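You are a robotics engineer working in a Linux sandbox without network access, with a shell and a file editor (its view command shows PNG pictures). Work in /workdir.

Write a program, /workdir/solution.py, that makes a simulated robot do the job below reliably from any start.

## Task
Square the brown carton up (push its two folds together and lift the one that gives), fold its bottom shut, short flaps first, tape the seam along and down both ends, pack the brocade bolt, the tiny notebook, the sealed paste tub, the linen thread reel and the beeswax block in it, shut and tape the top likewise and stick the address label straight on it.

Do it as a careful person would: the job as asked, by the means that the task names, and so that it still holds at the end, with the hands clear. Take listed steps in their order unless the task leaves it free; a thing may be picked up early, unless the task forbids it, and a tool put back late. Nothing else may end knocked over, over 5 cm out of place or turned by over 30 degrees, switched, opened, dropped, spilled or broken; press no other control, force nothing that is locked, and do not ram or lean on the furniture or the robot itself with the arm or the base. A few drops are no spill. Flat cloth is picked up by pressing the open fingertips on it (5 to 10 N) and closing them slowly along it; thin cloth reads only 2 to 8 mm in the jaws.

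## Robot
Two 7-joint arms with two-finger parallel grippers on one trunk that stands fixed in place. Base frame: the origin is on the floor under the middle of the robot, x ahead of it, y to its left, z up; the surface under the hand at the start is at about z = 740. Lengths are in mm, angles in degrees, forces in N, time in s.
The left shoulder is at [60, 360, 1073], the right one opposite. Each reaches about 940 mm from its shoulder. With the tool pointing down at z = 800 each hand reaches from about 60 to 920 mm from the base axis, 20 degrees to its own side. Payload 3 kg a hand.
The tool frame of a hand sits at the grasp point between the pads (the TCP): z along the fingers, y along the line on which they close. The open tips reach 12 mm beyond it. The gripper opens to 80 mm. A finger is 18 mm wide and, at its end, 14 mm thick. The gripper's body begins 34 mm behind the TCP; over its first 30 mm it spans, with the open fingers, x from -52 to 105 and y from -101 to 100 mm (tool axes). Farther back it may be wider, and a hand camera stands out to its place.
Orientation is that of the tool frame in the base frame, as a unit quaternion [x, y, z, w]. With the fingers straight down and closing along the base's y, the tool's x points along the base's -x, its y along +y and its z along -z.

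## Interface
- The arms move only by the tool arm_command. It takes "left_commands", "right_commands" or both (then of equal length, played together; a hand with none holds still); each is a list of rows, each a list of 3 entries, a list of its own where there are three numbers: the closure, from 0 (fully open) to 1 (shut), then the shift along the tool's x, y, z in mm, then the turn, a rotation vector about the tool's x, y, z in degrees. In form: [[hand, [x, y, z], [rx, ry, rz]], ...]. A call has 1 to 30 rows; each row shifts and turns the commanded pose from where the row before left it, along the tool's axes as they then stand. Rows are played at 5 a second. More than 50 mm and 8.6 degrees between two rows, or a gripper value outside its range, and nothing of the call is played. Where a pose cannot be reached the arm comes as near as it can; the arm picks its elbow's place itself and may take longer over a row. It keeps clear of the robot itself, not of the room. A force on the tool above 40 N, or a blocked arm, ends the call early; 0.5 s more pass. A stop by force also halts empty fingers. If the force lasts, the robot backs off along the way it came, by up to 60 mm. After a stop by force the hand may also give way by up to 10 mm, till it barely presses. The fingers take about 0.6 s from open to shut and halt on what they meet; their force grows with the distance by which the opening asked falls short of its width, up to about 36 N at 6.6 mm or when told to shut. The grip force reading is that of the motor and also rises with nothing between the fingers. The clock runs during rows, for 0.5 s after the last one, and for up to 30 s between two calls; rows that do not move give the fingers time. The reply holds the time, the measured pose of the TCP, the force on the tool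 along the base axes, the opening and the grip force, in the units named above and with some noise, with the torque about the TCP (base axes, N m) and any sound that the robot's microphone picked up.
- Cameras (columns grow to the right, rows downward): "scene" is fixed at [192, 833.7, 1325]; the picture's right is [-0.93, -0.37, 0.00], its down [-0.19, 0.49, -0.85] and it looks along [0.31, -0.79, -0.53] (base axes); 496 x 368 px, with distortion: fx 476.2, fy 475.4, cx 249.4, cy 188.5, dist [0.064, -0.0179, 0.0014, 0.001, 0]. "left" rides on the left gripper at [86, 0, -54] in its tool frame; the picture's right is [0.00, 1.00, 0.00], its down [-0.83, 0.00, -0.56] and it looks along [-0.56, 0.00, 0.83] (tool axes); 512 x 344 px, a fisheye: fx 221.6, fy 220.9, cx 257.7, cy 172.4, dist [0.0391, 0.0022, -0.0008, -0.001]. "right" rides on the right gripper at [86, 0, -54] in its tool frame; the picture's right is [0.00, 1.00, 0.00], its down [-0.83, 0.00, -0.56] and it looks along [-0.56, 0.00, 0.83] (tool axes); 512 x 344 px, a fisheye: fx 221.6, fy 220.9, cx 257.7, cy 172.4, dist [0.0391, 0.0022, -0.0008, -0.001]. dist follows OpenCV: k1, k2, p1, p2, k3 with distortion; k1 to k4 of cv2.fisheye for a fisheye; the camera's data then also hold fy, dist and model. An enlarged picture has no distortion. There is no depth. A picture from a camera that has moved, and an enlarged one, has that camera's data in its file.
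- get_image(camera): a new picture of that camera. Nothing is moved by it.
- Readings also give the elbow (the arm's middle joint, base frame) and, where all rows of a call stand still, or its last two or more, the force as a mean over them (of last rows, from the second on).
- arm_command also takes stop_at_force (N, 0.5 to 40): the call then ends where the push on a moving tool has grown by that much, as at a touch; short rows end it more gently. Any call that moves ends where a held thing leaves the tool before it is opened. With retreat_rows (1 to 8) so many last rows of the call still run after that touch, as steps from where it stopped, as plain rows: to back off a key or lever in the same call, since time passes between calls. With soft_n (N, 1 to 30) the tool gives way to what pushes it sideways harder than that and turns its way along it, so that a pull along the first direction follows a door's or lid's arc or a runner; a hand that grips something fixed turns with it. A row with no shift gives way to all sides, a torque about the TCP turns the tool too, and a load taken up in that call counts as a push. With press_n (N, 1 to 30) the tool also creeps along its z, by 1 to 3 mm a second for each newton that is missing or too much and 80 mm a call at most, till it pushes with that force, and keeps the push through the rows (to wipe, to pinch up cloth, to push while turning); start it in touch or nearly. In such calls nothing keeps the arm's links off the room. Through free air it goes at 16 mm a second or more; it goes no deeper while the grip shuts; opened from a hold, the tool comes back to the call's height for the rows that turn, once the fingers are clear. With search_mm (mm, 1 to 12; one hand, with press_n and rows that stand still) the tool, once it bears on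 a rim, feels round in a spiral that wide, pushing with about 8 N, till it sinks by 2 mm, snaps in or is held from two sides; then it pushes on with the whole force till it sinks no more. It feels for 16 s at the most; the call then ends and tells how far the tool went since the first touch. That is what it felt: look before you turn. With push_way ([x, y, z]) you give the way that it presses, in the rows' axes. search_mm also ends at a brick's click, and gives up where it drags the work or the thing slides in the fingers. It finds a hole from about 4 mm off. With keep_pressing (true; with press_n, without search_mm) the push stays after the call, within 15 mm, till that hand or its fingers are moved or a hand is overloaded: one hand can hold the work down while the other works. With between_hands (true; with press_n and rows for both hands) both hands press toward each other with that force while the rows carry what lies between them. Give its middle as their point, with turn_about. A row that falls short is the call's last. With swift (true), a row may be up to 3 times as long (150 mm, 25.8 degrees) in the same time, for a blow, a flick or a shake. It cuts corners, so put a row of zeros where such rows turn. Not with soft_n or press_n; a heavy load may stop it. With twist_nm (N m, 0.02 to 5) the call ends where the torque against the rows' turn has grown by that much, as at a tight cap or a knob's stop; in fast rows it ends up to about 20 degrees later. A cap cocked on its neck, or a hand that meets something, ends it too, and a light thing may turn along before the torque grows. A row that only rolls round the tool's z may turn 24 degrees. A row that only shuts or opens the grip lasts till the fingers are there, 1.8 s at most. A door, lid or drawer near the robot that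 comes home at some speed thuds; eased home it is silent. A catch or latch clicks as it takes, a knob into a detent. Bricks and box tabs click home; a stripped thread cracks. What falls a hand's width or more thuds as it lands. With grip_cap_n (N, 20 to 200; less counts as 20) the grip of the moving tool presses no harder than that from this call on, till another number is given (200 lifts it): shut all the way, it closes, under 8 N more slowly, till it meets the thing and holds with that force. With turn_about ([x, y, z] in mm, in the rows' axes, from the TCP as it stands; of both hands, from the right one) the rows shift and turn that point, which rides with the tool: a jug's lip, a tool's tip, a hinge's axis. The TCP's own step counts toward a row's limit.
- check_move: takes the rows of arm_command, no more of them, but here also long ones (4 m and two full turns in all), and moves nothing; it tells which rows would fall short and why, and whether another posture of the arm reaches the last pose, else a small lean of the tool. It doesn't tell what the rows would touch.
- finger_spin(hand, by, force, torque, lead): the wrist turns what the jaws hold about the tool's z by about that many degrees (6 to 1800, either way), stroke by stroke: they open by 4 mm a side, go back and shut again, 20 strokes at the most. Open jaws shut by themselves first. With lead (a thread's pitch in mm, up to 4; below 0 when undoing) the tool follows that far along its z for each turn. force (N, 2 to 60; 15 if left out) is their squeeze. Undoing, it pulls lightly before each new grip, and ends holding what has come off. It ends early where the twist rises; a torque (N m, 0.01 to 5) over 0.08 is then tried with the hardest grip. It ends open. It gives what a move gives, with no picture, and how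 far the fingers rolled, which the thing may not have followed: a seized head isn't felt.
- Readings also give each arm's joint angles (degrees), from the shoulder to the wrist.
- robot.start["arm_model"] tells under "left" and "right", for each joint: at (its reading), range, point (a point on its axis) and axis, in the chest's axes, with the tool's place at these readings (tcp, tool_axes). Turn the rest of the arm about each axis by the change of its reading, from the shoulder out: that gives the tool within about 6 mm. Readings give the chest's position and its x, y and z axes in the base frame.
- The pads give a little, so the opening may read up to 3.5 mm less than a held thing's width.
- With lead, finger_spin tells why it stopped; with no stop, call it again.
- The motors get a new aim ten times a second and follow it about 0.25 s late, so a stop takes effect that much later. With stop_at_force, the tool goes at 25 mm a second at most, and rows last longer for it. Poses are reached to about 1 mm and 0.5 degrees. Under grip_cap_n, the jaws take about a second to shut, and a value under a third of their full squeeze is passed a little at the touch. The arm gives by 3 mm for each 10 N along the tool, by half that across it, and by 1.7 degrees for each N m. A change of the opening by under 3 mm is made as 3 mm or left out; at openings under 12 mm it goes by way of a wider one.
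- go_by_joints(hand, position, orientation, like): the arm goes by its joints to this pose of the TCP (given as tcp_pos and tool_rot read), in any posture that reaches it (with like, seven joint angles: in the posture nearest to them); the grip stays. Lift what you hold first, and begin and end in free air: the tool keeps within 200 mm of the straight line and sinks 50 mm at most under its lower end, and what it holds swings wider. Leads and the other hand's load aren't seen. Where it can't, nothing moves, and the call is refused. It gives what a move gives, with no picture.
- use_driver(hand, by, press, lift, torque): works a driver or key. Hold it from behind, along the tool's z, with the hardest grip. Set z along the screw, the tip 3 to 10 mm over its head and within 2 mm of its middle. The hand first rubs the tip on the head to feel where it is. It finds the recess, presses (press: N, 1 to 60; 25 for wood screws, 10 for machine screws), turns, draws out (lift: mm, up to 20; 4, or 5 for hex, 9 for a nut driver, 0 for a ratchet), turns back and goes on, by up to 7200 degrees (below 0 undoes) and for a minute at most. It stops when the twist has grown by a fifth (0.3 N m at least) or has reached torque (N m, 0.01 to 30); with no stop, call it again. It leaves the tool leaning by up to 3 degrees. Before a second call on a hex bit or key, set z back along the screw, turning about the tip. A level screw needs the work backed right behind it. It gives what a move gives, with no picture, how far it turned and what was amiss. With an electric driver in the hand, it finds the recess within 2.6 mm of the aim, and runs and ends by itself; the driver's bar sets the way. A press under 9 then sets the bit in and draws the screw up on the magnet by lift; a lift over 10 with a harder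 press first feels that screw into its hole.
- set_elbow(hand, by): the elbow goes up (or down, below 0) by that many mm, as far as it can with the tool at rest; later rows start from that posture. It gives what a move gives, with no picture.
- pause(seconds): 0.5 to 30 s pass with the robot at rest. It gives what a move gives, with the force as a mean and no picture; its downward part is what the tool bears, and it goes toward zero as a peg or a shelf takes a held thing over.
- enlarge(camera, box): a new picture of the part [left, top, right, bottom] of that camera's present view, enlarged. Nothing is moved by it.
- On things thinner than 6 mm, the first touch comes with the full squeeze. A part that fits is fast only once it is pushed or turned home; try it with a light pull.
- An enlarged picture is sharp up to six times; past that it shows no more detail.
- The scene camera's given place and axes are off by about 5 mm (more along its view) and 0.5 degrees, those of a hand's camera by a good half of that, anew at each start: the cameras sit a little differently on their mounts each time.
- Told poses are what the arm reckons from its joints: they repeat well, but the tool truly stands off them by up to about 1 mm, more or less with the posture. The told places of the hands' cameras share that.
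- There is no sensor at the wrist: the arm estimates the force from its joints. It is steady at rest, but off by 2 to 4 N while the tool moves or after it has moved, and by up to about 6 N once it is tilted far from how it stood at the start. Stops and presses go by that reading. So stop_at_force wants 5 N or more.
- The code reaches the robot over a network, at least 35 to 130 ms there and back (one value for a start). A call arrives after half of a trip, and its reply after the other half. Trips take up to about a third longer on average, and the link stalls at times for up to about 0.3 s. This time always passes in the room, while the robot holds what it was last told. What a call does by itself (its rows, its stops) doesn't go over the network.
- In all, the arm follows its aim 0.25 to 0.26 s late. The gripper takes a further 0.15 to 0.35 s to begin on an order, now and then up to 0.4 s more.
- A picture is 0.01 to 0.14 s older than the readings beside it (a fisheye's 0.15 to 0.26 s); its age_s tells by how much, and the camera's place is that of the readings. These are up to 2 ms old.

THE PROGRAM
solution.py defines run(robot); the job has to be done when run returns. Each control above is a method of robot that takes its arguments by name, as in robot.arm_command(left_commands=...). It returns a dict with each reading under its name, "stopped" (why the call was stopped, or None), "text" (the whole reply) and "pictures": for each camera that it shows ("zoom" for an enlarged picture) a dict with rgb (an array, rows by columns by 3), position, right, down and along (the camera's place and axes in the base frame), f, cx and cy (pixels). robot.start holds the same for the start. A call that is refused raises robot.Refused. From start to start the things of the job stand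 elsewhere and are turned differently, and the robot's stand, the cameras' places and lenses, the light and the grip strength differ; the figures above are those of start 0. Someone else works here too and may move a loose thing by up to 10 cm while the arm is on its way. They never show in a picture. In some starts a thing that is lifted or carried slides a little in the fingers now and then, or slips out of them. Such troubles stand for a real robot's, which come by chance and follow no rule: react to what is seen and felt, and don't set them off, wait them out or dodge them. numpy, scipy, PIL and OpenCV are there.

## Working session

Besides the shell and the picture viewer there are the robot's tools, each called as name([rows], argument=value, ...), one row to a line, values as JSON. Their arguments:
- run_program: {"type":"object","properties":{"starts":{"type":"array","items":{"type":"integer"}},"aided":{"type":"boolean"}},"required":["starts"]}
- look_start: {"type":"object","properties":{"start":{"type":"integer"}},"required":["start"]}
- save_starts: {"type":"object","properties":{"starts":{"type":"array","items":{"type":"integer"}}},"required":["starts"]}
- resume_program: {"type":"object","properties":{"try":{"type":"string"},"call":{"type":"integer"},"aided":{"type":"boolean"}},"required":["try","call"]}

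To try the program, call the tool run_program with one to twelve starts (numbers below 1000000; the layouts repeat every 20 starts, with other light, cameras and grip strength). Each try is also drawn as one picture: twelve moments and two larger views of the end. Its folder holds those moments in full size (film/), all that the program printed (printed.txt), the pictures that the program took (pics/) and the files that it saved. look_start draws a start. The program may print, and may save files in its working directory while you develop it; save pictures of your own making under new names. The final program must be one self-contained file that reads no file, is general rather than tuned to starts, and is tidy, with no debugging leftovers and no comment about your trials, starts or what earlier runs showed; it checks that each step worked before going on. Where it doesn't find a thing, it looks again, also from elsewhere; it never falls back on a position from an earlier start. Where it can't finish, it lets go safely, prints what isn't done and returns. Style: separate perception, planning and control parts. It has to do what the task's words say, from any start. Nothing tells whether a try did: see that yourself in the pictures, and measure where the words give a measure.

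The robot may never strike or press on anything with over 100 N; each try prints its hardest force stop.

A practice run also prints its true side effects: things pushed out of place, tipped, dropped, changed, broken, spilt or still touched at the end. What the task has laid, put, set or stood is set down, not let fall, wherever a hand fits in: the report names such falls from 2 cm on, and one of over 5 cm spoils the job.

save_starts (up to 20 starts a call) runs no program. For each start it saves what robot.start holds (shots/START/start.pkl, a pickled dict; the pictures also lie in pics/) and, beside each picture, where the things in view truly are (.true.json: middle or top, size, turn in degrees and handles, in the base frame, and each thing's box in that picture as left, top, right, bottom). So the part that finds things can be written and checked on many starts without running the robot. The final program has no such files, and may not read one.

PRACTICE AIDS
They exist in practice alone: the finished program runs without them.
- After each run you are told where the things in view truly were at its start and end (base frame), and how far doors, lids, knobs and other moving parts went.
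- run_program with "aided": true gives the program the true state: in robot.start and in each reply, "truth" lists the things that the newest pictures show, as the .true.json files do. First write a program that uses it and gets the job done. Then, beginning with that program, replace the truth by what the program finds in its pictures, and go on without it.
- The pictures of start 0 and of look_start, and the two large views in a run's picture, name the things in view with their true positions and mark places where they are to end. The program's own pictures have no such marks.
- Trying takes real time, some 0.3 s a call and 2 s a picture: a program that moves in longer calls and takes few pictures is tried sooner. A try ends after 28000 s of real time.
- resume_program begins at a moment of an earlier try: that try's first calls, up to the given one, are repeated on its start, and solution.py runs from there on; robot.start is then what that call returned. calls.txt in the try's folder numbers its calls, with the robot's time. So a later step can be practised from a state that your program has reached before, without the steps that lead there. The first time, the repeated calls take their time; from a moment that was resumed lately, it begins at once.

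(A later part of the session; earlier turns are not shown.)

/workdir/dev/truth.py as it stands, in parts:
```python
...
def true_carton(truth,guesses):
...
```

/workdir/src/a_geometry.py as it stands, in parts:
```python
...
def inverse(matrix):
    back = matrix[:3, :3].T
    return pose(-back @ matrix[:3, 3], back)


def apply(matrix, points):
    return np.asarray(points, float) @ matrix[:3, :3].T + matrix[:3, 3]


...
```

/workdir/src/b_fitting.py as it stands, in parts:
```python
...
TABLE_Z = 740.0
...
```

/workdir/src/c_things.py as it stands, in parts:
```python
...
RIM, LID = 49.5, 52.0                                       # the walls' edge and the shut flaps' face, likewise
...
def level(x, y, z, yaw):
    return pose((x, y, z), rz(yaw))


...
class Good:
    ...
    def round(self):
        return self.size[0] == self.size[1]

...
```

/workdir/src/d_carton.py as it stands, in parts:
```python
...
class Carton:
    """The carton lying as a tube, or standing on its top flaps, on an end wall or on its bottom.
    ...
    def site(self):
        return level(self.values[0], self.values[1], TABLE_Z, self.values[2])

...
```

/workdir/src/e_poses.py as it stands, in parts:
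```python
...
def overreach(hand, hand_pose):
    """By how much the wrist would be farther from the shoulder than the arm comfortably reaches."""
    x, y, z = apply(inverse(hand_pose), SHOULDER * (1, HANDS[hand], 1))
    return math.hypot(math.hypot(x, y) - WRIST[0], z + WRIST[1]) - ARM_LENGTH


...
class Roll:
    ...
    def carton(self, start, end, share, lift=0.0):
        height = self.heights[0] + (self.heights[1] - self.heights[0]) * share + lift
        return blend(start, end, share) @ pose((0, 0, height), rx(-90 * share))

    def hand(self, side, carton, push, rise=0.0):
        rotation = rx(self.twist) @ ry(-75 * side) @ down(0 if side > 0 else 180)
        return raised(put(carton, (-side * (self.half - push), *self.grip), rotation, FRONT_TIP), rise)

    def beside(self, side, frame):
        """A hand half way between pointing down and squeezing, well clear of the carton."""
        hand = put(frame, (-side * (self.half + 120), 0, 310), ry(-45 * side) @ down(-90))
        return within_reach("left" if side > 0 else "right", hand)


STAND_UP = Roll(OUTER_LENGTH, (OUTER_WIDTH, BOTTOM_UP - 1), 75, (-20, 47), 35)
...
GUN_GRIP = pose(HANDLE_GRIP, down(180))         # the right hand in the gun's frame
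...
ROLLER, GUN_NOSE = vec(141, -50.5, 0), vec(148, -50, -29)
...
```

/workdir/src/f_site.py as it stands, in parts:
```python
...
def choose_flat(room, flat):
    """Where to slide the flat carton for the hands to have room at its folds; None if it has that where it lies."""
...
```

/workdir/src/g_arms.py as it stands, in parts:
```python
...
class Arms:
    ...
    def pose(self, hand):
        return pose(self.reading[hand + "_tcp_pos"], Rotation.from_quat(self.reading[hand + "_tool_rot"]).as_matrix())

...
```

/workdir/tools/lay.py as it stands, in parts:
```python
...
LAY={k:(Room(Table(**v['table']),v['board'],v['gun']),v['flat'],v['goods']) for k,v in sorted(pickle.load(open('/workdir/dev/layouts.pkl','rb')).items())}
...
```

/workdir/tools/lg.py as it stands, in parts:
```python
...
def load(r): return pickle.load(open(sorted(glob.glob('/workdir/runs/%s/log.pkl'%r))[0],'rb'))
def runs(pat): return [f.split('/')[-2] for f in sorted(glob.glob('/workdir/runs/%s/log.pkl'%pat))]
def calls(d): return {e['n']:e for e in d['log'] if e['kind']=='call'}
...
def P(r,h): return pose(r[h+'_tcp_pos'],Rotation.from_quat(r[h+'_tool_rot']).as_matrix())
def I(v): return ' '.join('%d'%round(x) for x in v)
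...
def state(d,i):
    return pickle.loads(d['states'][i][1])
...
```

```bash
cd /workdir; cat > tools/tapelog.py <<'E'
"""python3 tools/tapelog.py RUN A B : roller place in the carton's frame (by the hand's pose), forces"""
exec(open('/workdir/tools/lg.py').read())
d=load(sys.argv[1]); a,b=int(sys.argv[2]),int(sys.argv[3])
c=[Carton(**(e['true'][1] if e.get('true') and e['true'][0]<4 else e['got'])) for e in d['log'] if e['kind']=='carton' and e['n']<=a]
if not c:
    st=state(d,max(k for k,v in d['states'].items() if v[0]<=a)); c=[Carton(**st['job']['guesses'][0][2])]
c=c[-1]; top=c.site@pose((0,0,c.stance+LID)); print(c.values,c.stance)
def rp(M):
    g=inverse(top)@M@inverse(GUN_GRIP); return '%s p%.1f'%(np.round(apply(g,ROLLER),1),math.degrees(math.atan2(-g[0,0],-g[2,0])))
for e in d['log']:
    if e['kind']=='say' and a<=e['n']<=b: print('   ',e['text'])
    if e['kind']=='call' and a<=e['n']<=b and 'aim' in e:
        r=e['r']; o='#%d'%e['n']
        if 'right' in e['aim']: o+=' aim %s is %s F(%s) M%.2f o%.1f'%(rp(e['aim']['right']),rp(P(r,'right')),I(r['right_force']),r['right_torque'][1],r['right_opening'])
        o+=' L(%s) F(%s)'%(I(apply(inverse(top),r['left_tcp_pos'])),I(r['left_force']))
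        print(o,' / '.join(e['heard'])[:80])
E
python3 tools/tapelog.py 062_start2 66 94; python3 tools/tapelog.py 062_start5 86 103;
```

```text
[501.   96.5  -2.3  87.7  51.4  93.6  51.5  90.9] 126.5
#66 L(-75 1 83) F(-1 -2 1) 
#67 L(-74 0 30) F(-2 -2 6) 
#68 L(-75 0 29) F(-2 -1 4) 
#69 L(-74 -1 12) F(-7 -1 24) 
#70 aim [ 245.  -399.5   75.6] p-83.9 is [ 244.4 -399.4   75.8] p-84.1 F(1 -1 2) M0.14 o43.7 L(-74 -1 12) F(-6 -1 24) 
#72 aim [ 232.8 -367.5  -98.5] p-90.0 is [ 233.  -368.5  -98.5] p-89.9 F(-1 -1 2) M-0.04 o43.7 L(-74 -1 12) F(-6 -1 25) 
#74 aim [ 232.8 -367.5 -131.5] p-90.0 is [ 232.2 -367.7 -131.8] p-89.9 F(0 -1 1) M-0.01 o43.7 L(-74 -1 12) F(-6 -1 24) 
#75 aim [ 232.8 -367.5 -131.5] p-90.0 is [ 232.2 -367.4 -131.4] p-90.0 F(0 0 1) M-0.06 o21.9 L(-74 -1 12) F(-7 -1 25) 
#76 aim [ 234.1 -338.5 -131.5] p-90.0 is [ 233.5 -339.5 -131.8] p-89.9 F(0 -1 0) M0.18 o21.9 L(-74 -1 12) F(-6 -1 24) 
#77 aim [ 234.1 -338.5 -131.5] p-90.0 is [ 233.5 -339.2 -131.2] p-90.0 F(-1 -1 0) M-0.06 o44.0 L(-74 -1 12) F(-6 -1 24) 
#78 aim [ 234.1 -338.5 -143.5] p-90.0 is [ 233.3 -338.7 -144. ] p-89.9 F(0 0 1) M0.04 o44.0 L(-74 -1 12) F(-6 -2 24) 
#79 aim [ 234.1 -338.5 -143.5] p-90.0 is [ 233.4 -339.2 -143.7] p-89.9 F(-1 -1 0) M-0.15 o21.9 L(-74 -1 12) F(-6 -2 24) 
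#80 aim [ 154.5 -335.   -15.8] p-50.0 is [ 153.1 -334.9  -16.5] p-49.7 F(0 0 -4) M0.23 o21.9 L(-74 -1 12) F(-6 -1 24) 
#81 aim [155.  -0.  25.] p25.0 is [154.6  -0.2  24.5] p24.8 F(0 -1 -1) M-0.30 o21.9 L(-74 -1 12) F(-6 -1 25) 
#83 aim [134.  -0. -68.] p25.0 is [133.2  -0.4 -68.2] p25.1 F(0 1 -2) M-0.24 o21.9 L(-74 -1 12) F(-6 -1 25) 
#84 aim [110.9   0.5   3.5] p30.0 is [119.7  -1.   -0.5] p27.7 F(7 0 -5) M-1.36 o22.7 L(-74 -1 12) F(-7 -1 25) heard: rip
#85 aim [106.   0.  20.] p-0.0 is [105.2  -0.2  20. ] p0.3 F(1 1 -2) M-0.05 o21.9 L(-74 -1 12) F(-6 -1 25) 
#86 aim [105.   0.   9.] p-0.0 is [104.3   0.6  13.4] p0.3 F(1 1 8) M0.08 o21.9 L(-74 -1 12) F(-6 -1 24) heard: rip
#87 aim [80.  0.  9.] p-0.0 is [79.   1.7 13.5] p0.6 F(1 1 7) M0.10 o21.9 L(-74 -1 12) F(-6 -1 25) heard: rip
#88 L(0 59 25) F(-2 0 0) 
#89 L(0 59 15) F(-8 0 28) 
#90 aim [-110.    0.   10.] p-12.0 is [-109.3    0.7   13.4] p-12.1 F(1 1 5) M-0.21 o21.9 L(0 59 15) F(-8 0 28) heard: rip, rip, rip
#91 aim [-130.   -0.   -2.] p-62.0 is [-131.4    0.6   -1.8] p-61.8 F(1 1 -2) M-0.01 o21.9 L(0 60 15) F(-8 0 28) 
#92 aim [-110.6   -0.5  -40.4] p-69.0 is [-111.2   -1.6  -20.4] p-74.0 F(-24 -2 21) M-2.55 o25.1 L(6 63 15) F(12 2 22) 
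#93 aim [-111.6   -0.5  -47.8] p-55.0 is [-109.1   -2.1  -25.5] p-68.7 F(0 1 -3) M0.06 o21.9 L(7 64 15) F(0 0 2) 
    withdraw
[538.5  87.5  -3.3  87.7  51.5  97.   51.5  88.7] 126.5
#86 aim [ 248.7 -308.7 -131.5] p-90.0 is [ 248.8 -308.4 -132.7] p-90.0 F(0 1 1) M-0.02 o43.9 L(-75 0 12) F(-6 0 22) 
#87 aim [ 248.7 -308.7 -143.5] p-90.0 is [ 249.1 -309.1 -144.2] p-90.0 F(0 -1 1) M-0.02 o43.9 L(-75 0 12) F(-6 0 22) 
#88 aim [ 248.7 -308.7 -143.5] p-90.0 is [ 248.6 -308.9 -143.9] p-90.0 F(0 -1 0) M0.23 o22.1 L(-75 0 12) F(-6 0 22) 
#89 aim [ 171.9 -330.1  -15.8] p-48.9 is [ 171.1 -330.9  -17. ] p-48.8 F(0 -2 -5) M0.36 o22.1 L(-74 0 12) F(-6 0 22) 
#90 aim [155.   0.  25.] p25.0 is [154.3   0.1  24. ] p24.7 F(1 1 -3) M-0.29 o22.1 L(-74 -1 12) F(-8 1 24) 
#92 aim [134.   0. -68.] p25.0 is [134.2  -0.4 -67.3] p25.1 F(1 2 -2) M-0.18 o22.1 L(-74 -1 12) F(-7 1 24) 
#93 aim [110.9   0.5   3.5] p30.0 is [120.5  -1.4  -1.6] p27.4 F(10 -1 -5) M-1.34 o22.6 L(-74 -1 12) F(-8 1 24) heard: rip
#94 aim [106.   0.  20.] p0.0 is [106.9   0.   19.7] p-0.2 F(2 1 -3) M-0.20 o22.1 L(-74 -1 12) F(-7 1 24) 
#95 aim [105.   0.   9.] p0.0 is [105.7   0.5  13.1] p0.0 F(3 1 7) M-0.07 o22.1 L(-74 -1 12) F(-7 1 23) heard: rip
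#96 aim [80. -0.  9.] p0.0 is [80.7  0.3 12.9] p-0.0 F(5 1 5) M-0.05 o22.1 L(-74 -1 12) F(-6 1 23) heard: rip
#97 L(0 59 25) F(-2 0 -2) 
#98 L(0 59 15) F(-5 -1 25) 
#99 aim [-110.    0.   10.] p-12.0 is [-109.     0.8   12.8] p-12.2 F(3 1 7) M-0.23 o22.1 L(0 59 15) F(-5 0 26) heard: rip, rip, rip
#100 aim [-130.    0.   -2.] p-62.0 is [-129.2    0.3   -1.3] p-62.1 F(0 1 -1) M0.02 o22.1 L(0 60 15) F(-6 0 26) 
#101 aim [-110.6   -0.5  -40.4] p-69.0 is [-110.6   -1.4  -21.1] p-74.1 F(-25 -3 23) M-2.64 o25.2 L(6 63 15) F(12 2 17) 
#102 aim [-111.6   -0.5  -47.8] p-55.0 is [-106.    -2.5  -27.6] p-67.9 F(2 1 -2) M0.15 o22.6 L(8 64 16) F(0 0 -1) 
    withdraw
```

```bash
cd /workdir; python3 tools/tapelog.py 062_start16 104 125 | tail -18; python3 tools/tapelog.py 062_start16 250 264; python3 tools/tapelog.py 062_start6 92 122
```

```text
#108 aim [104.7  -0.    9. ] p0.0 is [106.    1.1  16.6] p0.1 F(3 -3 10) M0.42 o22.0 L(-74 -3 12) F(-4 2 26) heard: rip
#109 aim [79.7 -0.1  9. ] p0.0 is [80.1  1.2 16.4] p-0.0 F(2 -2 10) M0.43 o22.0 L(-74 -3 12) F(-4 2 26) heard: rip
#110 L(0 59 25) F(-2 2 2) 
#111 L(0 59 15) F(-6 1 25) 
#112 aim [-110.3   -0.2   10. ] p-12.0 is [-107.     2.1   16.5] p-12.9 F(1 -3 12) M-0.11 o22.0 L(0 59 15) F(-7 2 25) heard: rip, rip, rip
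#113 aim [-130.3   -0.2   -2. ] p-62.0 is [-130.6    1.4   -1.5] p-61.9 F(0 -2 -6) M0.43 o22.0 L(0 59 15) F(-7 2 25) 
#114 aim [-98.3  -1.2 -15.8] p-78.0 is [-102.2    1.   -20.1] p-76.7 F(-6 0 -5) M1.11 o28.4 L(2 59 15) F(-3 1 24) heard: rip, rip
#115 aim [-93.7  -1.4 -27. ] p-64.0 is [-93.   -0.1 -26.7] p-64.1 F(0 -1 -4) M0.42 o28.4 L(2 59 15) F(-4 2 26) 
#116 aim [-91.1  -1.5 -29.6] p-59.0 is [-91.4  -0.1 -30.1] p-58.9 F(-2 -3 -4) M0.48 o27.8 L(2 59 15) F(-3 1 24) 
#117 aim [-89.2  -1.5 -32. ] p-55.0 is [-92.    0.1 -32.3] p-54.7 F(-9 -1 -2) M0.76 o27.8 L(2 59 15) F(-3 1 24) 
#118 aim [-87.5  -1.6 -34.4] p-51.0 is [-93.4   2.7 -34.5] p-50.2 F(-11 -1 3) M0.97 o27.8 L(2 60 15) F(1 0 23) 
#119 aim [-140.3   -0.2  -58. ] p-37.0 is [-139.     0.5  -57.5] p-37.3 F(-1 -2 -4) M0.28 o24.8 L(2 60 15) F(-1 1 24) 
#120 aim [  -0.1 -250.1  100. ] p0.0 is [  -0.9 -249.3  101. ] p-0.1 F(1 -2 -4) M0.14 o22.0 L(2 60 15) F(-1 2 24) heard: snap
#121 L(-1 89 106) F(-1 1 1) 
#122 aim [ 156.8 -374.5 -125.8] p-49.0 is [ 155.8 -375.8 -125.3] p-49.0 F(-1 -1 -5) M0.21 o22.0 L(-1 89 106) F(0 2 2) 
#123 aim [ 224.3 -356.6 -141. ] p-84.8 is [ 223.8 -355.8 -139.8] p-85.1 F(0 0 -2) M0.12 o22.0 L(-1 89 106) F(0 2 2) 
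#124 aim [ 233.9 -354.1 -143. ] p-90.0 is [ 233.  -353.9 -141. ] p-90.4 F(0 -1 -1) M-0.09 o22.0 L(-1 89 106) F(0 2 2) 
#125 aim [ 233.9 -354.1 -143. ] p-90.0 is [ 233.  -353.9 -142. ] p-90.0 F(0 0 0) M0.04 o44.0 L(-1 89 106) F(0 2 2) 
[514.3  76.5  -2.3  92.4  27.7  94.8  27.5  92.1] 52.5
#250 aim [ 182.9 -372.3   58.2] p-48.9 is [ 182.  -372.    58.5] p-48.8 F(0 -2 -4) M0.06 o22.0 L(-75 -1 12) F(-4 3 24) 
#251 aim [155.   -1.1  25. ] p25.0 is [154.1  -0.8  25.5] p24.8 F(-1 0 -4) M0.11 o22.0 L(-75 -1 12) F(-3 3 24) 
#253 aim [134.  -1. -68.] p25.0 is [133.8  -1.1 -68.9] p24.8 F(2 -2 -4) M0.00 o22.0 L(-75 -1 12) F(-4 3 25) 
#254 aim [91.5 -2.6 23.1] p39.0 is [97.1 -2.5 21.8] p37.5 F(7 -1 -3) M-0.76 o26.6 L(-75 -1 12) F(-4 3 24) heard: rip, snap, rip
#255 aim [106.  -1.  20.] p-0.0 is [106.3  -1.2  20.2] p-0.0 F(1 -1 -4) M0.26 o22.0 L(-75 -1 12) F(-4 3 24) 
#256 aim [105.  -1.   9.] p-0.0 is [106.   -0.7  16.3] p0.2 F(3 -3 8) M0.43 o22.0 L(-75 -1 12) F(-3 3 24) heard: rip
#257 aim [80. -1.  9.] p-0.0 is [81.4 -0.2 16.4] p0.1 F(2 -2 9) M0.38 o22.0 L(-75 -1 12) F(-3 3 24) heard: rip
#258 L(0 58 25) F(-1 2 1) 
#259 L(0 59 14) F(-7 1 30) 
#260 aim [-110.    -0.7   10. ] p-12.0 is [-105.9    0.5   16. ] p-12.7 F(1 -3 8) M-0.02 o22.0 L(0 59 14) F(-7 1 30) heard: rip, rip, rip
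#261 aim [-130.    -0.7   -2. ] p-62.0 is [-131.2    0.8    5.5] p-63.2 F(-8 -5 7) M-0.30 o22.0 L(0 59 14) F(-6 1 30) 
#262 aim [-98.1   0.5 -15.8] p-78.0 is [-109.2    2.4    1.8] p-80.0 F(1 -2 -3) M0.21 o22.0 L(8 63 15) F(1 3 4) 
    withdraw
#264 aim [-143.6    0.4    7.9] p-80.0 is [-143.9    0.2    7.6] p-79.9 F(1 -2 -4) M0.35 o22.0 L(8 63 15) F(0 3 5) 
[487.7  57.5  -1.8  87.6  51.5  97.4  51.6  89.2] 126.5
#92 aim [134.   0. -68.] p25.0 is [134.2   0.  -68.3] p24.9 F(0 2 -4) M-0.08 o22.0 L(-74 0 12) F(-5 0 26) 
#93 aim [105.6   0.7   8.3] p32.3 is [113.   -0.4   4.3] p30.4 F(9 2 -5) M-1.02 o23.8 L(-74 0 12) F(-6 0 26) heard: rip
#94 aim [106.   0.  20.] p0.0 is [105.9   0.5  19.7] p0.1 F(2 1 -4) M-0.02 o22.0 L(-74 0 12) F(-5 0 26) 
#95 aim [105.   0.   9.] p0.0 is [105.6   0.6  15. ] p0.2 F(1 0 10) M0.21 o22.0 L(-74 0 12) F(-4 0 26) heard: rip
#96 aim [80.  0.  9.] p0.0 is [80.6  0.9 14.8] p0.2 F(4 1 9) M0.22 o22.0 L(-74 0 12) F(-4 0 26) heard: rip
#97 L(0 60 25) F(1 0 1) 
#98 L(0 59 15) F(-5 -2 28) 
#99 aim [-110.   -0.   10.] p-12.0 is [-107.9    0.5   14.7] p-12.3 F(4 1 8) M-0.32 o22.0 L(0 59 15) F(-5 -1 29) heard: rip, rip, rip
#100 aim [-130.    0.   -2.] p-62.0 is [-130.1   -0.1   -1.6] p-61.7 F(1 1 -4) M0.27 o22.0 L(0 59 15) F(-5 -2 29) 
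#101 aim [-107.    -0.7  -34.2] p-71.3 is [-108.1   -0.1  -18.4] p-74.8 F(-16 0 13) M-1.74 o25.1 L(7 62 15) F(16 0 21) heard: rip
#102 aim [-106.5   -0.7  -42.6] p-57.3 is [-97.6   0.2 -27.5] p-61.5 F(0 1 9) M-1.88 o27.9 L(6 63 15) F(12 2 24) 
#103 aim [-105.3   -0.8  -44.1] p-52.3 is [-96.2   0.1 -29.4] p-56.2 F(1 1 9) M-1.99 o28.6 L(6 63 15) F(13 2 24) 
#104 aim [-104.3   -0.8  -45.4] p-48.3 is [-93.4  -0.1 -29.7] p-52.6 F(1 1 11) M-2.17 o29.3 L(6 63 15) F(13 1 23) 
#105 aim [-103.5   -0.8  -46.7] p-44.3 is [-90.5   0.4 -30.3] p-49.0 F(1 -1 12) M-2.25 o29.7 L(6 63 15) F(14 1 23) 
#106 aim [-140.    0.  -58.] p-37.0 is [-123.8    1.5  -41.4] p-42.3 F(4 -1 13) M-2.62 o33.9 L(6 63 15) F(12 2 24) 
#107 aim [   0. -250.  100.] p-0.0 is [   1.4 -250.7   99.8] p-0.0 F(1 1 -5) M0.05 o22.0 L(5 62 15) F(7 1 26) heard: snap
#108 L(-1 90 106) F(-1 0 1) 
#109 aim [ 126.6 -360.3 -125.8] p-49.9 is [ 127.4 -360.1 -125.5] p-49.9 F(-2 -2 1) M-0.37 o22.0 L(-1 90 106) F(0 0 2) 
#110 aim [ 196.1 -355.  -141. ] p-85.0 is [ 196.2 -353.9 -142.4] p-84.6 F(0 0 -4) M0.18 o22.0 L(-1 89 106) F(-1 0 2) 
#111 aim [ 206.  -354.2 -143. ] p-90.0 is [ 206.6 -353.5 -143.7] p-89.9 F(-1 1 -3) M0.13 o22.0 L(-1 90 106) F(-1 0 3) 
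#112 aim [ 206.  -354.2 -143. ] p-90.0 is [ 207.1 -353.  -143.4] p-89.9 F(0 0 -1) M-0.12 o44.0 L(-1 90 106) F(-1 0 2) 
#113 aim [ 206.  -354.2 -131.5] p-90.0 is [ 207.1 -353.2 -131.9] p-89.9 F(0 0 0) M-0.05 o44.0 L(-1 90 106) F(-1 0 2) 
#114 aim [ 206.  -354.2 -131.5] p-90.0 is [ 207.1 -353.7 -132. ] p-89.9 F(-2 -1 3) M0.11 o22.0 L(-1 90 106) F(-1 0 2) 
#115 aim [ 208.3 -383.4 -131.5] p-90.0 is [ 209.4 -382.8 -131.9] p-89.8 F(-1 -1 6) M0.16 o22.0 L(-1 89 106) F(-1 0 2) 
#116 aim [ 208.3 -383.4 -131.5] p-90.0 is [ 209.4 -382.3 -132.1] p-89.7 F(0 0 0) M-0.08 o44.0 L(-1 90 106) F(-1 0 2) 
#117 aim [ 208.3 -383.4  -11.5] p-90.0 is [ 209.1 -382.7  -12.4] p-89.8 F(-1 0 0) M-0.20 o44.0 L(-1 89 106) F(-1 -1 2) 
#118 aim [ -1.3 -37.1 262.3] p-118.0 is [ -0.  -38.  262.7] p-117.8 F(1 0 0) M-0.14 o44.0 L(156 79 188) F(-1 0 0) 
    tape cover (np.float64(1.0), np.float64(0.75))
    withdraw
#122 aim [-13.9 -44.5 294.2] p-117.9 is [-13.5 -45.5 295.1] p-117.8 F(0 2 -1) M-0.06 o44.0 L(156 79 188) F(-1 0 0) 
```

```bash
cd /workdir; cat > /tmp/a.py <<'E'
exec(open('/workdir/tools/lg.py').read())
for r in runs('062*')+runs('056*'):
    d=load(r); C=calls(d)
    for step in (5,15):
        if step not in d['states']: continue
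        a=d['states'][step][0]; b=d['states'].get(step+1,(9999,))[0]
        st=state(d,step); g=Carton(**st['job']['guesses'][0][2]); out=[]
        for n,e in C.items():
            if a<n<=b and e['truth'] and e['name']=='get_image':
                tc=true_carton(e['truth'],[g])
                if tc and tc[0]<4: out.append('#%d %s'%(n,np.round(np.append(apply(inverse(g.site),tc[1].site[:3,3])[:2],tc[1].values[2:4]-g.values[2:4]),1)))
        print(r,step,'%.0f'%max(e['r'].get('right_grasp_force',0) for e in C.values()),' '.join(out[:6]))
E
python3 /tmp/a.py
```

```text
062_start13 5 23 #71 [-0.5 -2.4  0.4  0. ] #73 [-0.4 -2.4  0.4  0. ] #82 [-0.3 -2.2  0.1  0.2] #110 [0.8 1.1 0.2 0.2] #111 [0.8 1.1 0.2 0.2] #112 [0.8 1.1 0.2 0.2]
062_start13 15 23 #224 [0.2 3.6 2.4 0.1] #226 [0.3 3.4 2.2 0.4] #235 [0.4 3.6 2.4 0.2] #262 [0.8 4.9 2.4 0.1] #263 [0.8 4.9 2.4 0.1]
062_start16 5 22 #93 [-0.3 -1.3  0.  -0. ] #95 [-0.3 -1.3  0.  -0. ] #104 [-0.2 -1.3  0.  -0.3] #132 [ 1.2  2.4  0.5 -0.1] #133 [ 1.2  2.4  0.5 -0.1] #134 [ 1.2  2.4  0.5 -0.1]
062_start16 15 22 #241 [-2.2 -4.2  5.7 -0.2] #243 [-2.3 -4.2  5.7 -0.2] #252 [-1.6 -4.2  6.1 -0.9] #263 [12.7  0.9  7.5 -0.5] #277 [12.7  0.9  7.5 -0.5] #278 [12.7  0.9  7.5 -0.5]
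062_start2 5 45 #71 [-0.1 -0.1 -0.   0. ] #73 [-0.1 -0.  -0.  -0. ] #82 [-0.1 -0.7  0.1 -0. ] #94 [33.5 13.2  9.6  0.9] #108 [35.4 11.8  9.5  0.8] #109 [35.3 11.6  9.5  0.7]
062_start4 5 26 #81 [-0.8 -1.  -0.   0.4] #83 [-0.7 -1.   0.   0.4] #92 [-0.5 -0.7 -0.3  0.3] #119 [ 0.7  2.4  0.3 -0. ] #120 [0.8 2.4 0.3 0.1] #121 [0.8 2.4 0.3 0.1]
062_start4 15 26 #242 [-0.3  3.5  1.5  0.3] #244 [-0.3  3.5  1.5  0.3] #253 [ 0.2  3.4  1.6 -0.2] #280 [0.7 4.8 1.5 0.3] #281 [0.7 4.8 1.5 0.3]
062_start5 5 42 #80 [-0. -0. -0.  0.] #82 [-0.  0. -0.  0.] #91 [-0.  -0.2 -0.2  0.2] #103 [30.3 13.7  9.6  0.9] #117 [29.3 13.8  9.7  0.8] #118 [29.3 13.8  9.7  0.7]
062_start6 5 31 #80 [-0.2 -1.6  0.2 -0.2] #82 [-0.2 -1.5  0.3 -0.2] #91 [-0.2 -2.  -0.   0. ] #119 [22.8 11.5 12.4  0.4] #120 [22.8 11.5 12.4  0.4] #121 [22.8 11.5 12.4  0.4]
062_start9 5 37 #81 [-0.3 -0.2 -0.1 -0.3] #83 [-0.2 -0.4 -0.1 -0.3] #92 [ 0.1 -0.3 -0.1  0. ] #108 [ 2.2  1.7  0.2 -0.6] #113 [42.7 46.3 50.  -0.3] #114 [42.7 46.3 50.  -0.3]
056_start1 5 33 #71 [-0.2 -1.9  0.1  0.2] #73 [-0.2 -1.9  0.1  0.2] #82 [-0.2 -1.9  0.1  0.2] #109 [ 1.7  1.1  0.5 -0.1] #110 [ 1.7  1.1  0.5 -0.1] #111 [ 1.7  1.1  0.5 -0.1]
056_start1 15 33 #221 [-2.5 -4.6  5.5 -0.4] #223 [-2.5 -4.8  5.4 -0.2] #232 [-2.3 -5.   5.6 -0.4] #258 [-1.9 -3.2  5.9 -0.3] #259 [-1.9 -3.2  5.9 -0.3]
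056_start12 5 34 #71 [-0.  -2.6  0.2  0.5] #73 [-0.  -2.5  0.2  0.5] #82 [-0.  -2.5  0.2  0.5] #109 [1.4 1.2 0.5 0.3] #110 [1.4 1.2 0.5 0.3] #111 [1.4 1.2 0.5 0.3]
056_start12 15 34 #218 [ 0.4  0.5  2.3 -0.3] #220 [ 0.4  0.4  2.3 -0.4] #229 [0.8 0.4 2.3 0. ] #256 [ 0.9  2.   2.6 -0.4] #257 [ 0.9  2.   2.6 -0.4]
056_start14 5 24 #70 [-0.3 -2.3  0.3 -0.3] #72 [-0.2 -2.2  0.3 -0.3] #81 [-0.3 -2.2  0.3 -0.3] #108 [ 0.6  0.9  0.4 -0. ] #109 [ 0.6  0.9  0.4 -0. ] #110 [ 0.6  0.9  0.4 -0. ]
056_start14 15 24 #217 [-2.4 -6.9  7.5 -0.2] #219 [-2.4 -6.9  7.5 -0.2] #228 [-2.4 -6.9  7.5 -0.2] #237 [-2.4 -7.1  7.5 -0.3] #250 [-1.1 -3.1  8.7 -0.4] #251 [-1.1 -3.1  8.7 -0.4]
056_start7 5 38 #70 [-0.4 -0.6 -0.3 -0.1] #72 [-0.4 -0.5 -0.3 -0.1] #81 [-0.4 -0.5 -0.3 -0.1] #108 [0.7 1.8 0.3 0. ] #109 [0.7 1.9 0.3 0. ] #110 [0.7 1.9 0.3 0. ]
056_start7 15 38 #216 [0.1 0.4 2.4 0.2] #218 [-0.   0.4  2.4  0.2] #227 [0.3 0.4 2.4 0.2] #254 [1.6 2.  2.7 0.3] #255 [1.6 2.  2.7 0.3]
```

```bash
cd /workdir
python3 tools/lg.py 062_start10 17 60 lq | head -50; python3 - <<'E'
exec(open('/workdir/tools/lg.py').read())
for r in runs('062*')+runs('056*'):
    d=load(r)
    if 2 in d['states']:
        st=state(d,2); n=d['states'][2][0]; C=calls(d)
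        print(r,np.round(st['job']['guesses'][0][2]['values'][:4]),[I(C[k]['r']['left_joint angles']) for k in range(n+1,n+4) if 'left_joint angles' in C[k]['r']])
E
```

```text
    STEP 1 square the carton up
#18 t44 |L 390 169 882 e(1 0 0;0) F(0 1 -1) o0.0 q[-10 -8 42 159 12 27 -49] 
#21 t46 |L 393 158 753 e(0 0 0;0) F(1 1 0) o0.0 q[6 23 16 151 -45 9 -5] 
#22 t51 |L 393 155 753 e(-1 3 -1;0) F(-3 10 1) o0.0 q[6 24 16 151 -45 9 -5] 
#23 t52 |L 393 156 753 e(0 0 0;0) F(0 1 -1) o0.0 q[6 24 16 151 -45 9 -5] 
#24 t56 |L 394 156 753 e(0 0 0;0) F(0 0 0) o0.0 q[6 24 16 151 -45 9 -5] 
#25 t60 |L 372 215 767 e(-2 4 0;2) F(-6 13 -1) o0.0 q[0 18 12 160 -48 3 -10] 
#26 t63 |L 322 354 990 e(0 0 0;0) F(1 1 0) o0.0 q[-27 -57 33 172 30 64 -92] 
#27 t70 
#28 t72 
#29 t75 
#30 t79 |L 539 180 1140 e(0 0 -1;0) F(-1 1 0) o0.0 q[-24 -7 37 114 19 78 -117] 
    STEP 2 stand it bottom up
#33 t86 |L 352 269 1049 e(0 0 -1;0) F(0 1 0) o30.0 q[-31 -59 24 172 68 79 -22] 
#34 t88 |L 354 254 1026 e(-8 64 166;48) F(0 0 0) o30.0 q[-57 -70 47 174 90 107 -18] 
    withdraw
#36 t90 
#37 t91 |L 346 281 1060 e(0 0 0;0) F(-1 1 0) o30.0 q[-62 -70 38 171 80 111 -19] 
#38 t97 |L 541 204 1149 e(0 -1 0;0) F(-1 0 0) o30.0 q[-79 -33 74 110 45 97 -139] 
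#41 t102 |L 541 204 1149 F(0 1 0) o30.0 q[-2 -6 13 113 20 82 -119] 
#42 t107 |L 353 268 1050 e(0 -1 0;0) F(-1 1 -1) o30.0 q[-14 -55 11 173 60 66 -16] 
#43 t109 |L 355 253 1026 e(-8 64 166;49) F(-1 1 -1) o30.0 q[-57 -71 47 174 90 107 -18] 
    withdraw
#45 t110 
#46 t112 |L 345 280 1060 e(-1 0 0;0) F(0 1 -2) o30.0 q[-62 -70 38 171 80 111 -19] 
#47 t118 |L 540 204 1149 e(-1 -1 0;0) F(-1 0 1) o30.0 q[-79 -33 74 110 45 97 -139] 
#50 t123 |L 540 204 1149 F(0 0 0) o30.0 q[-3 -6 14 113 20 82 -119] 
#51 t128 |L 352 268 1050 e(0 0 0;0) F(0 1 0) o30.0 q[-15 -55 11 172 60 67 -17] 
#52 t130 |L 355 253 1026 e(-8 64 166;49) F(-1 0 0) o30.0 q[-57 -70 47 174 90 107 -18] 
    withdraw
#54 t131 
#55 t133 |L 346 280 1059 e(0 0 -1;0) F(0 1 -2) o30.0 q[-62 -70 38 171 80 111 -19] 
062_start10 [427.  57. -71.  86.] ['-31 -59 24 172 68 79 -22', '-57 -70 47 174 90 107 -18']
062_start13 [ 543.  142. -106.   84.] ['-28 13 16 108 36 84 -39', '-28 37 16 117 60 81 -7', '-27 35 18 120 62 79 -7']
062_start16 [523.  94. -85.  85.] ['-9 -13 -1 141 50 67 -31', '-7 21 -1 144 94 77 -21', '-5 21 2 144 97 75 -21']
062_start2 [488. 195. -93.  84.] ['-24 -5 1 131 40 81 -43', '-26 25 4 137 69 82 -18', '-25 24 5 139 72 80 -18']
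062_start4 [379.  -1. -89.  89.] ['-14 -38 15 161 58 72 -30', '-10 13 15 162 103 73 -31', '-7 13 18 162 109 72 -31']
062_start5 [542. 143. -60.  87.] ['-19 -36 7 162 60 57 -20', '-10 13 1 161 119 74 -30', '-7 14 4 159 123 73 -30']
062_start6 [507. 104. -93.  86.] ['-53 -9 39 133 50 78 -39', '-48 30 38 139 71 64 -15', '-46 30 39 140 75 62 -16']
062_start9 [625.  59. -92.  88.] ['-32 12 28 114 43 69 -26', '-31 39 29 120 76 63 -7', '-29 39 31 120 78 61 -8']
056_start1 [632.  79. -69.  86.] ['-118 25 119 144 35 35 -5', '-67 58 67 136 98 26 -35', '-62 59 67 133 103 24 -38']
056_start12 [487.  44. -99.  85.] ['-22 -6 19 132 48 74 -36', '-25 27 23 137 79 70 -16', '-23 27 25 138 82 68 -17']
056_start14 [ 624.   50. -122.   85.] ['-14 49 23 56 22 100 -27', '-16 60 22 76 48 90 11', '-16 57 22 82 49 87 10']
056_start7 [599.  48. -83.  85.] ['-23 -3 21 131 54 62 -27', '-23 30 24 133 95 63 -17', '-21 30 25 132 98 61 -17']
056_start9 [669.  37. -83.  86.] ['-27 8 27 118 49 59 -21', '-26 38 30 120 90 57 -11', '-24 39 31 119 92 54 -11']
```

```bash
cd /workdir; cat dev/kin.py; cat tools/dry20.py; cat tools/lay.py; cat /tmp/t12.py
```

```text
class Arm:
    def __init__(s,start,h):
        m=start['arm_model'][h]; C=T(start['chest position'],np.array(start['chest axes']).T)
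        s.q0=np.array(m['at']); s.lo,s.hi=np.array(m['range']).T
        s.p=ap(C,m['point']); s.a=np.array(m['axis'])@C[:3,:3].T; s.a/=np.linalg.norm(s.a,axis=1)[:,None]
        R=Rot.from_matrix(np.array(m['tool_axes']).T).as_matrix()
        s.T0=C@T(m['tcp'],R)
        s.K=np.array([[[0,-a[2],a[1]],[a[2],0,-a[0]],[-a[1],a[0],0]] for a in s.a]); s.K2=s.K@s.K
    def fk(s,q):
        d=np.radians(q-s.q0); Rs=np.eye(3)+np.sin(d)[:,None,None]*s.K+(1-np.cos(d))[:,None,None]*s.K2
        R=np.eye(3); t=np.zeros(3); P=np.zeros((7,3)); A=np.zeros((7,3))
        for i in range(7):
            P[i]=R@s.p[i]+t; A[i]=R@s.a[i]; t=t+R@(s.p[i]-Rs[i]@s.p[i]); R=R@Rs[i]
        return T(t,R)@s.T0,P,A
    def ik(s,G,q,it=25,pull=.05):
        q=np.array(q,float); mid=(s.lo+s.hi)/2; half=(s.hi-s.lo)/2
        for k in range(it):
            M,P,A=s.fk(q)
            e=np.concatenate([(G[:3,3]-M[:3,3])/300,Rot.from_matrix(G[:3,:3]@M[:3,:3].T).as_rotvec()])
            if k>3 and np.abs(e).max()<1e-3: break
            J=np.vstack([np.cross(A,M[:3,3]-P).T/300,A.T])
            x=(q-mid)/half; w=1/(1+ (np.abs(x)/.9)**12*3)
            Jw=J*w; Ji=(Jw.T@np.linalg.inv(Jw@Jw.T+1e-4*np.eye(6)))*w[:,None]
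            n=-pull*x**5*(k<3)*3; dq=Ji@(e-J@n)+n
            q=np.clip(q+np.degrees(dq/max(1,np.abs(dq).max()/.25)),s.lo,s.hi)
        M,P,A=s.fk(q)
        return q,np.linalg.norm(G[:3,3]-M[:3,3])+5*np.linalg.norm(rvec(G[:3,:3]@M[:3,:3].T))
    def follow(s,q,way):
        """worst error and least margin to the joint limits along poses"""
        A=s.fk(np.array(q,float))[0]; err=0; mar=(999,0)
        for B in way:
            n=nsteps(A,B,50,10)
            for i in range(1,n+1):
                q,e=s.ik(lerp(A,B,i/n),q); err=max(err,e); m=np.minimum(q-s.lo,s.hi-q); mar=min(mar,(m.min(),int(m.argmin())+1))
            A=B
        return q,err,mar
"""kinematic dry run over the 20 layouts: worst overreach and hull clearance per step"""
exec(open('/workdir/tools/lg.py').read()); exec(open('/workdir/tools/lay.py').read())
_s=open('/workdir/tools/dry.py').read(); d=pickle.load(open('/workdir/runs/051_start100/views.pkl','rb'))
exec(_s[_s.index('class Fake'):_s.index('def tframe')])
Eyes.look=lambda s,*h:[]; tape_cover=lambda *a:(1,1); find_label=lambda v,near,*a,**k: near; follow_handle=lambda v,g: g
_play=Arms.play; W=[]
def play(s,rows,*a):
    for h,ps in rows.items():
        for p in ps: W.append((overreach(h,p),room.clearance(apply(p,HAND_HULL)),h,sys._getframe(2).f_code.co_name,p))
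    return _play(s,rows,*a)
Arms.play=play
for k in ([int(a) for a in sys.argv[1:]] or LAY):
    room,flat,goods=LAY[k]; job=Job(Fake()); job.room=room; job.gun=room.gun; job.label=room.gun@LABEL_ON_GUN; job.goods=dict(goods); job.site=choose_site(room,goods)
    job.seen=Carton(LYING,vec(*flat[:4],0,0,0,0)); job.guesses=[job.seen]
    find_gun=lambda *a,**k: room.gun; find_good=lambda v,g,*a,**k: goods[g.name]
    o='%d: '%k
    for i,(name,step) in list(enumerate(job.steps()))[1:]:
        W.clear(); step()
        w=max(W,key=lambda w:w[0]); c=min(W,key=lambda w:w[1])
        if w[0]>8: o+='[%d reach %.0f %s %s] '%(i,w[0],w[2][0],I(w[4][:3,3]))
        if c[1]<0 and 'pack' not in name and 'label' not in name and 'tape' not in name: o+='[%d hull %.0f %s %s] '%(i,c[1],c[2][0],I(c[4][:3,3]))
    print(o)
"""exec after lg.py: LAY = {k:(room,flat values,goods)}; plan() draws a layout from above"""
LAY={k:(Room(Table(**v['table']),v['board'],v['gun']),v['flat'],v['goods']) for k,v in sorted(pickle.load(open('/workdir/dev/layouts.pkl','rb')).items())}
def rect(F,hx,hy,x0=0,y0=0): return apply(F,[(x0+a*hx,y0+b*hy,0) for a,b in((1,1),(1,-1),(-1,-1),(-1,1))])
def plan(k,extra=(),s=.25):
    room,flat,goods=LAY[k]; im=np.full((int(800*s),int(1250*s),3),40,np.uint8)
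    def poly(p,c,closed=True): cv2.polylines(im,[np.int32(np.column_stack([(625-p[:,1])*s,(1000-p[:,0])*s])*16)],closed,c,1,cv2.LINE_AA,4)
    t=room.table; poly(np.array([(t.front,-600),(t.front,600)]),(0,160,0)); poly(np.column_stack([t.back,t.across]),(255,255,255),False)
    poly(rect(room.goods_board,170,110),(150,150,90)); poly(rect(room.gun,170,145,1,-75.5),(150,150,90)); poly(rect(room.gun,65,11,-88,-18),(255,0,0)); poly(rect(room.gun,50,50,35,9),(255,0,0))
    for g in (BOLT,NOTEBOOK,TUB,WAX,REEL):
        if g.name in goods: poly(rect(goods[g.name],g.size[0]/2,g.size[1]/2),(90,120,255))
    poly(rect(level(*flat[:2],0,flat[2]),185,126,75),(255,160,60))
    for p,c in extra: poly(p,c)
    return im
exec(open('/workdir/tools/lg.py').read()); exec(open('/workdir/tools/lay.py').read())
ims=[]; gs=squaring_points()
for k,(room,flat,goods) in LAY.items():
    F=level(*flat[:2],TABLE_Z,flat[2]); t=time.time(); G=choose_flat(room,F); dt=time.time()-t
    c=lambda F:I([room.clearance(apply(F,g)) for g in gs]+[room.clearance(apply(F,FLAT_OUTLINE))])
    print(k,c(F),'->',None if G is None else (I(G[:2,3]-F[:2,3]),round(yaw_of(G)-yaw_of(F)),c(G),choose_flat(room,G) is None),'%.1fs'%dt)
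    ims.append(plan(k,[] if G is None else [(rect(G,185,126,75),(0,255,255))]))
sheet(ims,4,tags=list(LAY))
```

```bash
cd /workdir; cat > /tmp/a.py <<'E'
exec(open('/workdir/tools/lg.py').read()); exec(open('/workdir/tools/lay.py').read())
def m(F): return [round(overreach('left',h)) for h in (STAND_UP.beside(1,F),STAND_UP.hand(1,STAND_UP.carton(F,F,0),-50,100),STAND_UP.hand(1,STAND_UP.carton(F,F,0),-28,0),STAND_UP.hand(1,STAND_UP.carton(F,F,0,75),4,0))]
for r in runs('062*')+runs('056*'):
    d=load(r)
    if 2 in d['states']:
        v=state(d,2)['job']['guesses'][0][2]['values']; v0=state(d,1)['job']['guesses'][0][2]['values']; n=d['states'][2][0]; C=calls(d)
        print(r,np.round(v0[:3]),np.round(v[:4]),m(level(v[0],v[1],TABLE_Z,v[2])),[round(C[k]['r']['left_joint angles'][3]) for k in range(n+1,n+4) if 'left_joint angles' in C[k]['r']])
for k,(room,flat,goods) in LAY.items():
    F=level(*flat[:2],TABLE_Z,flat[2]); G=choose_flat(room,F); print(k,np.round(flat[:3]),m(F),None if G is None else m(G))
E
python3 /tmp/a.py
```

```text
062_start10 [434.  43. -70.] [427.  57. -71.  86.] [-508, -567, -510, -531] [172, 174]
062_start13 [ 538.  124. -106.] [ 543.  142. -106.   84.] [-156, -212, -205, -238] [108, 117, 120]
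062_start16 [620.  74. -71.] [523.  94. -85.  85.] [-325, -388, -361, -387] [141, 144, 144]
062_start2 [488. 177. -93.] [488. 195. -93.  84.] [-264, -324, -312, -348] [131, 137, 139]
062_start4 [466. -34. -89.] [379.  -1. -89.  89.] [-443, -509, -466, -493] [161, 162, 162]
062_start5 [608. 148. -60.] [542. 143. -60.  87.] [-449, -503, -455, -471] [162, 161, 159]
062_start6 [ 559.   60. -101.] [507. 104. -93.  86.] [-283, -346, -327, -357] [133, 139, 140]
062_start9 [671.  22. -83.] [625.  59. -92.  88.] [-187, -247, -228, -249] [114, 120, 120]
056_start1 [637.  66. -69.] [632.  79. -69.  86.] [-332, -379, -342, -352] [144, 136, 133]
056_start12 [484.  31. -99.] [487.  44. -99.  85.] [-275, -338, -319, -347] [132, 137, 138]
056_start14 [ 612.   36. -122.] [ 624.   50. -122.   85.] [-3, -49, -48, -79] [56, 76, 82]
056_start7 [601.  32. -84.] [599.  48. -83.  85.] [-273, -330, -303, -320] [131, 133, 132]
056_start9 [671.  22. -83.] [669.  37. -83.  86.] [-211, -266, -240, -254] [118, 120, 119]
0 [464.   8. -73.] [-468, -513, -461, -474] None
1 [637.  66. -69.] [-327, -373, -335, -344] [-463, -473, -421, -420]
2 [487. 177. -93.] [-272, -333, -320, -355] None
3 [515. 154. -93.] [-258, -320, -305, -337] [-290, -352, -338, -374]
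4 [466. -34. -89.] [-368, -425, -388, -406] [-450, -515, -471, -497]
5 [608. 148. -60.] [-391, -439, -397, -409] [-465, -493, -440, -445]
6 [ 559.   60. -101.] [-192, -252, -238, -265] [-288, -352, -332, -361]
7 [601.  32. -84.] [-269, -326, -298, -314] [-321, -382, -353, -374]
8 [559. 102. -85.] [-285, -347, -323, -348] [-307, -371, -348, -375]
9 [671.  22. -83.] [-208, -262, -236, -249] [-199, -259, -239, -259]
10 [434.  43. -70.] [-506, -559, -502, -520] None
11 [588. 203. -86.] [-215, -276, -262, -291] None
12 [484.  31. -99.] [-279, -342, -322, -349] [-316, -380, -360, -392]
13 [ 538.  124. -106.] [-165, -222, -214, -246] None
14 [ 612.   36. -122.] [-11, -63, -61, -91] [-232, -293, -275, -301]
15 [ 541.   63. -100.] [-213, -274, -259, -286] [-244, -305, -286, -311]
16 [620.  74. -71.] [-328, -378, -342, -354] [-249, -306, -280, -296]
17 [500.  23. -74.] [-429, -479, -432, -446] [-320, -381, -353, -376]
18 [ 538.  144. -101.] [-189, -247, -238, -270] None
19 [ 502.   87. -100.] [-246, -308, -293, -324] [-256, -318, -303, -336]
```

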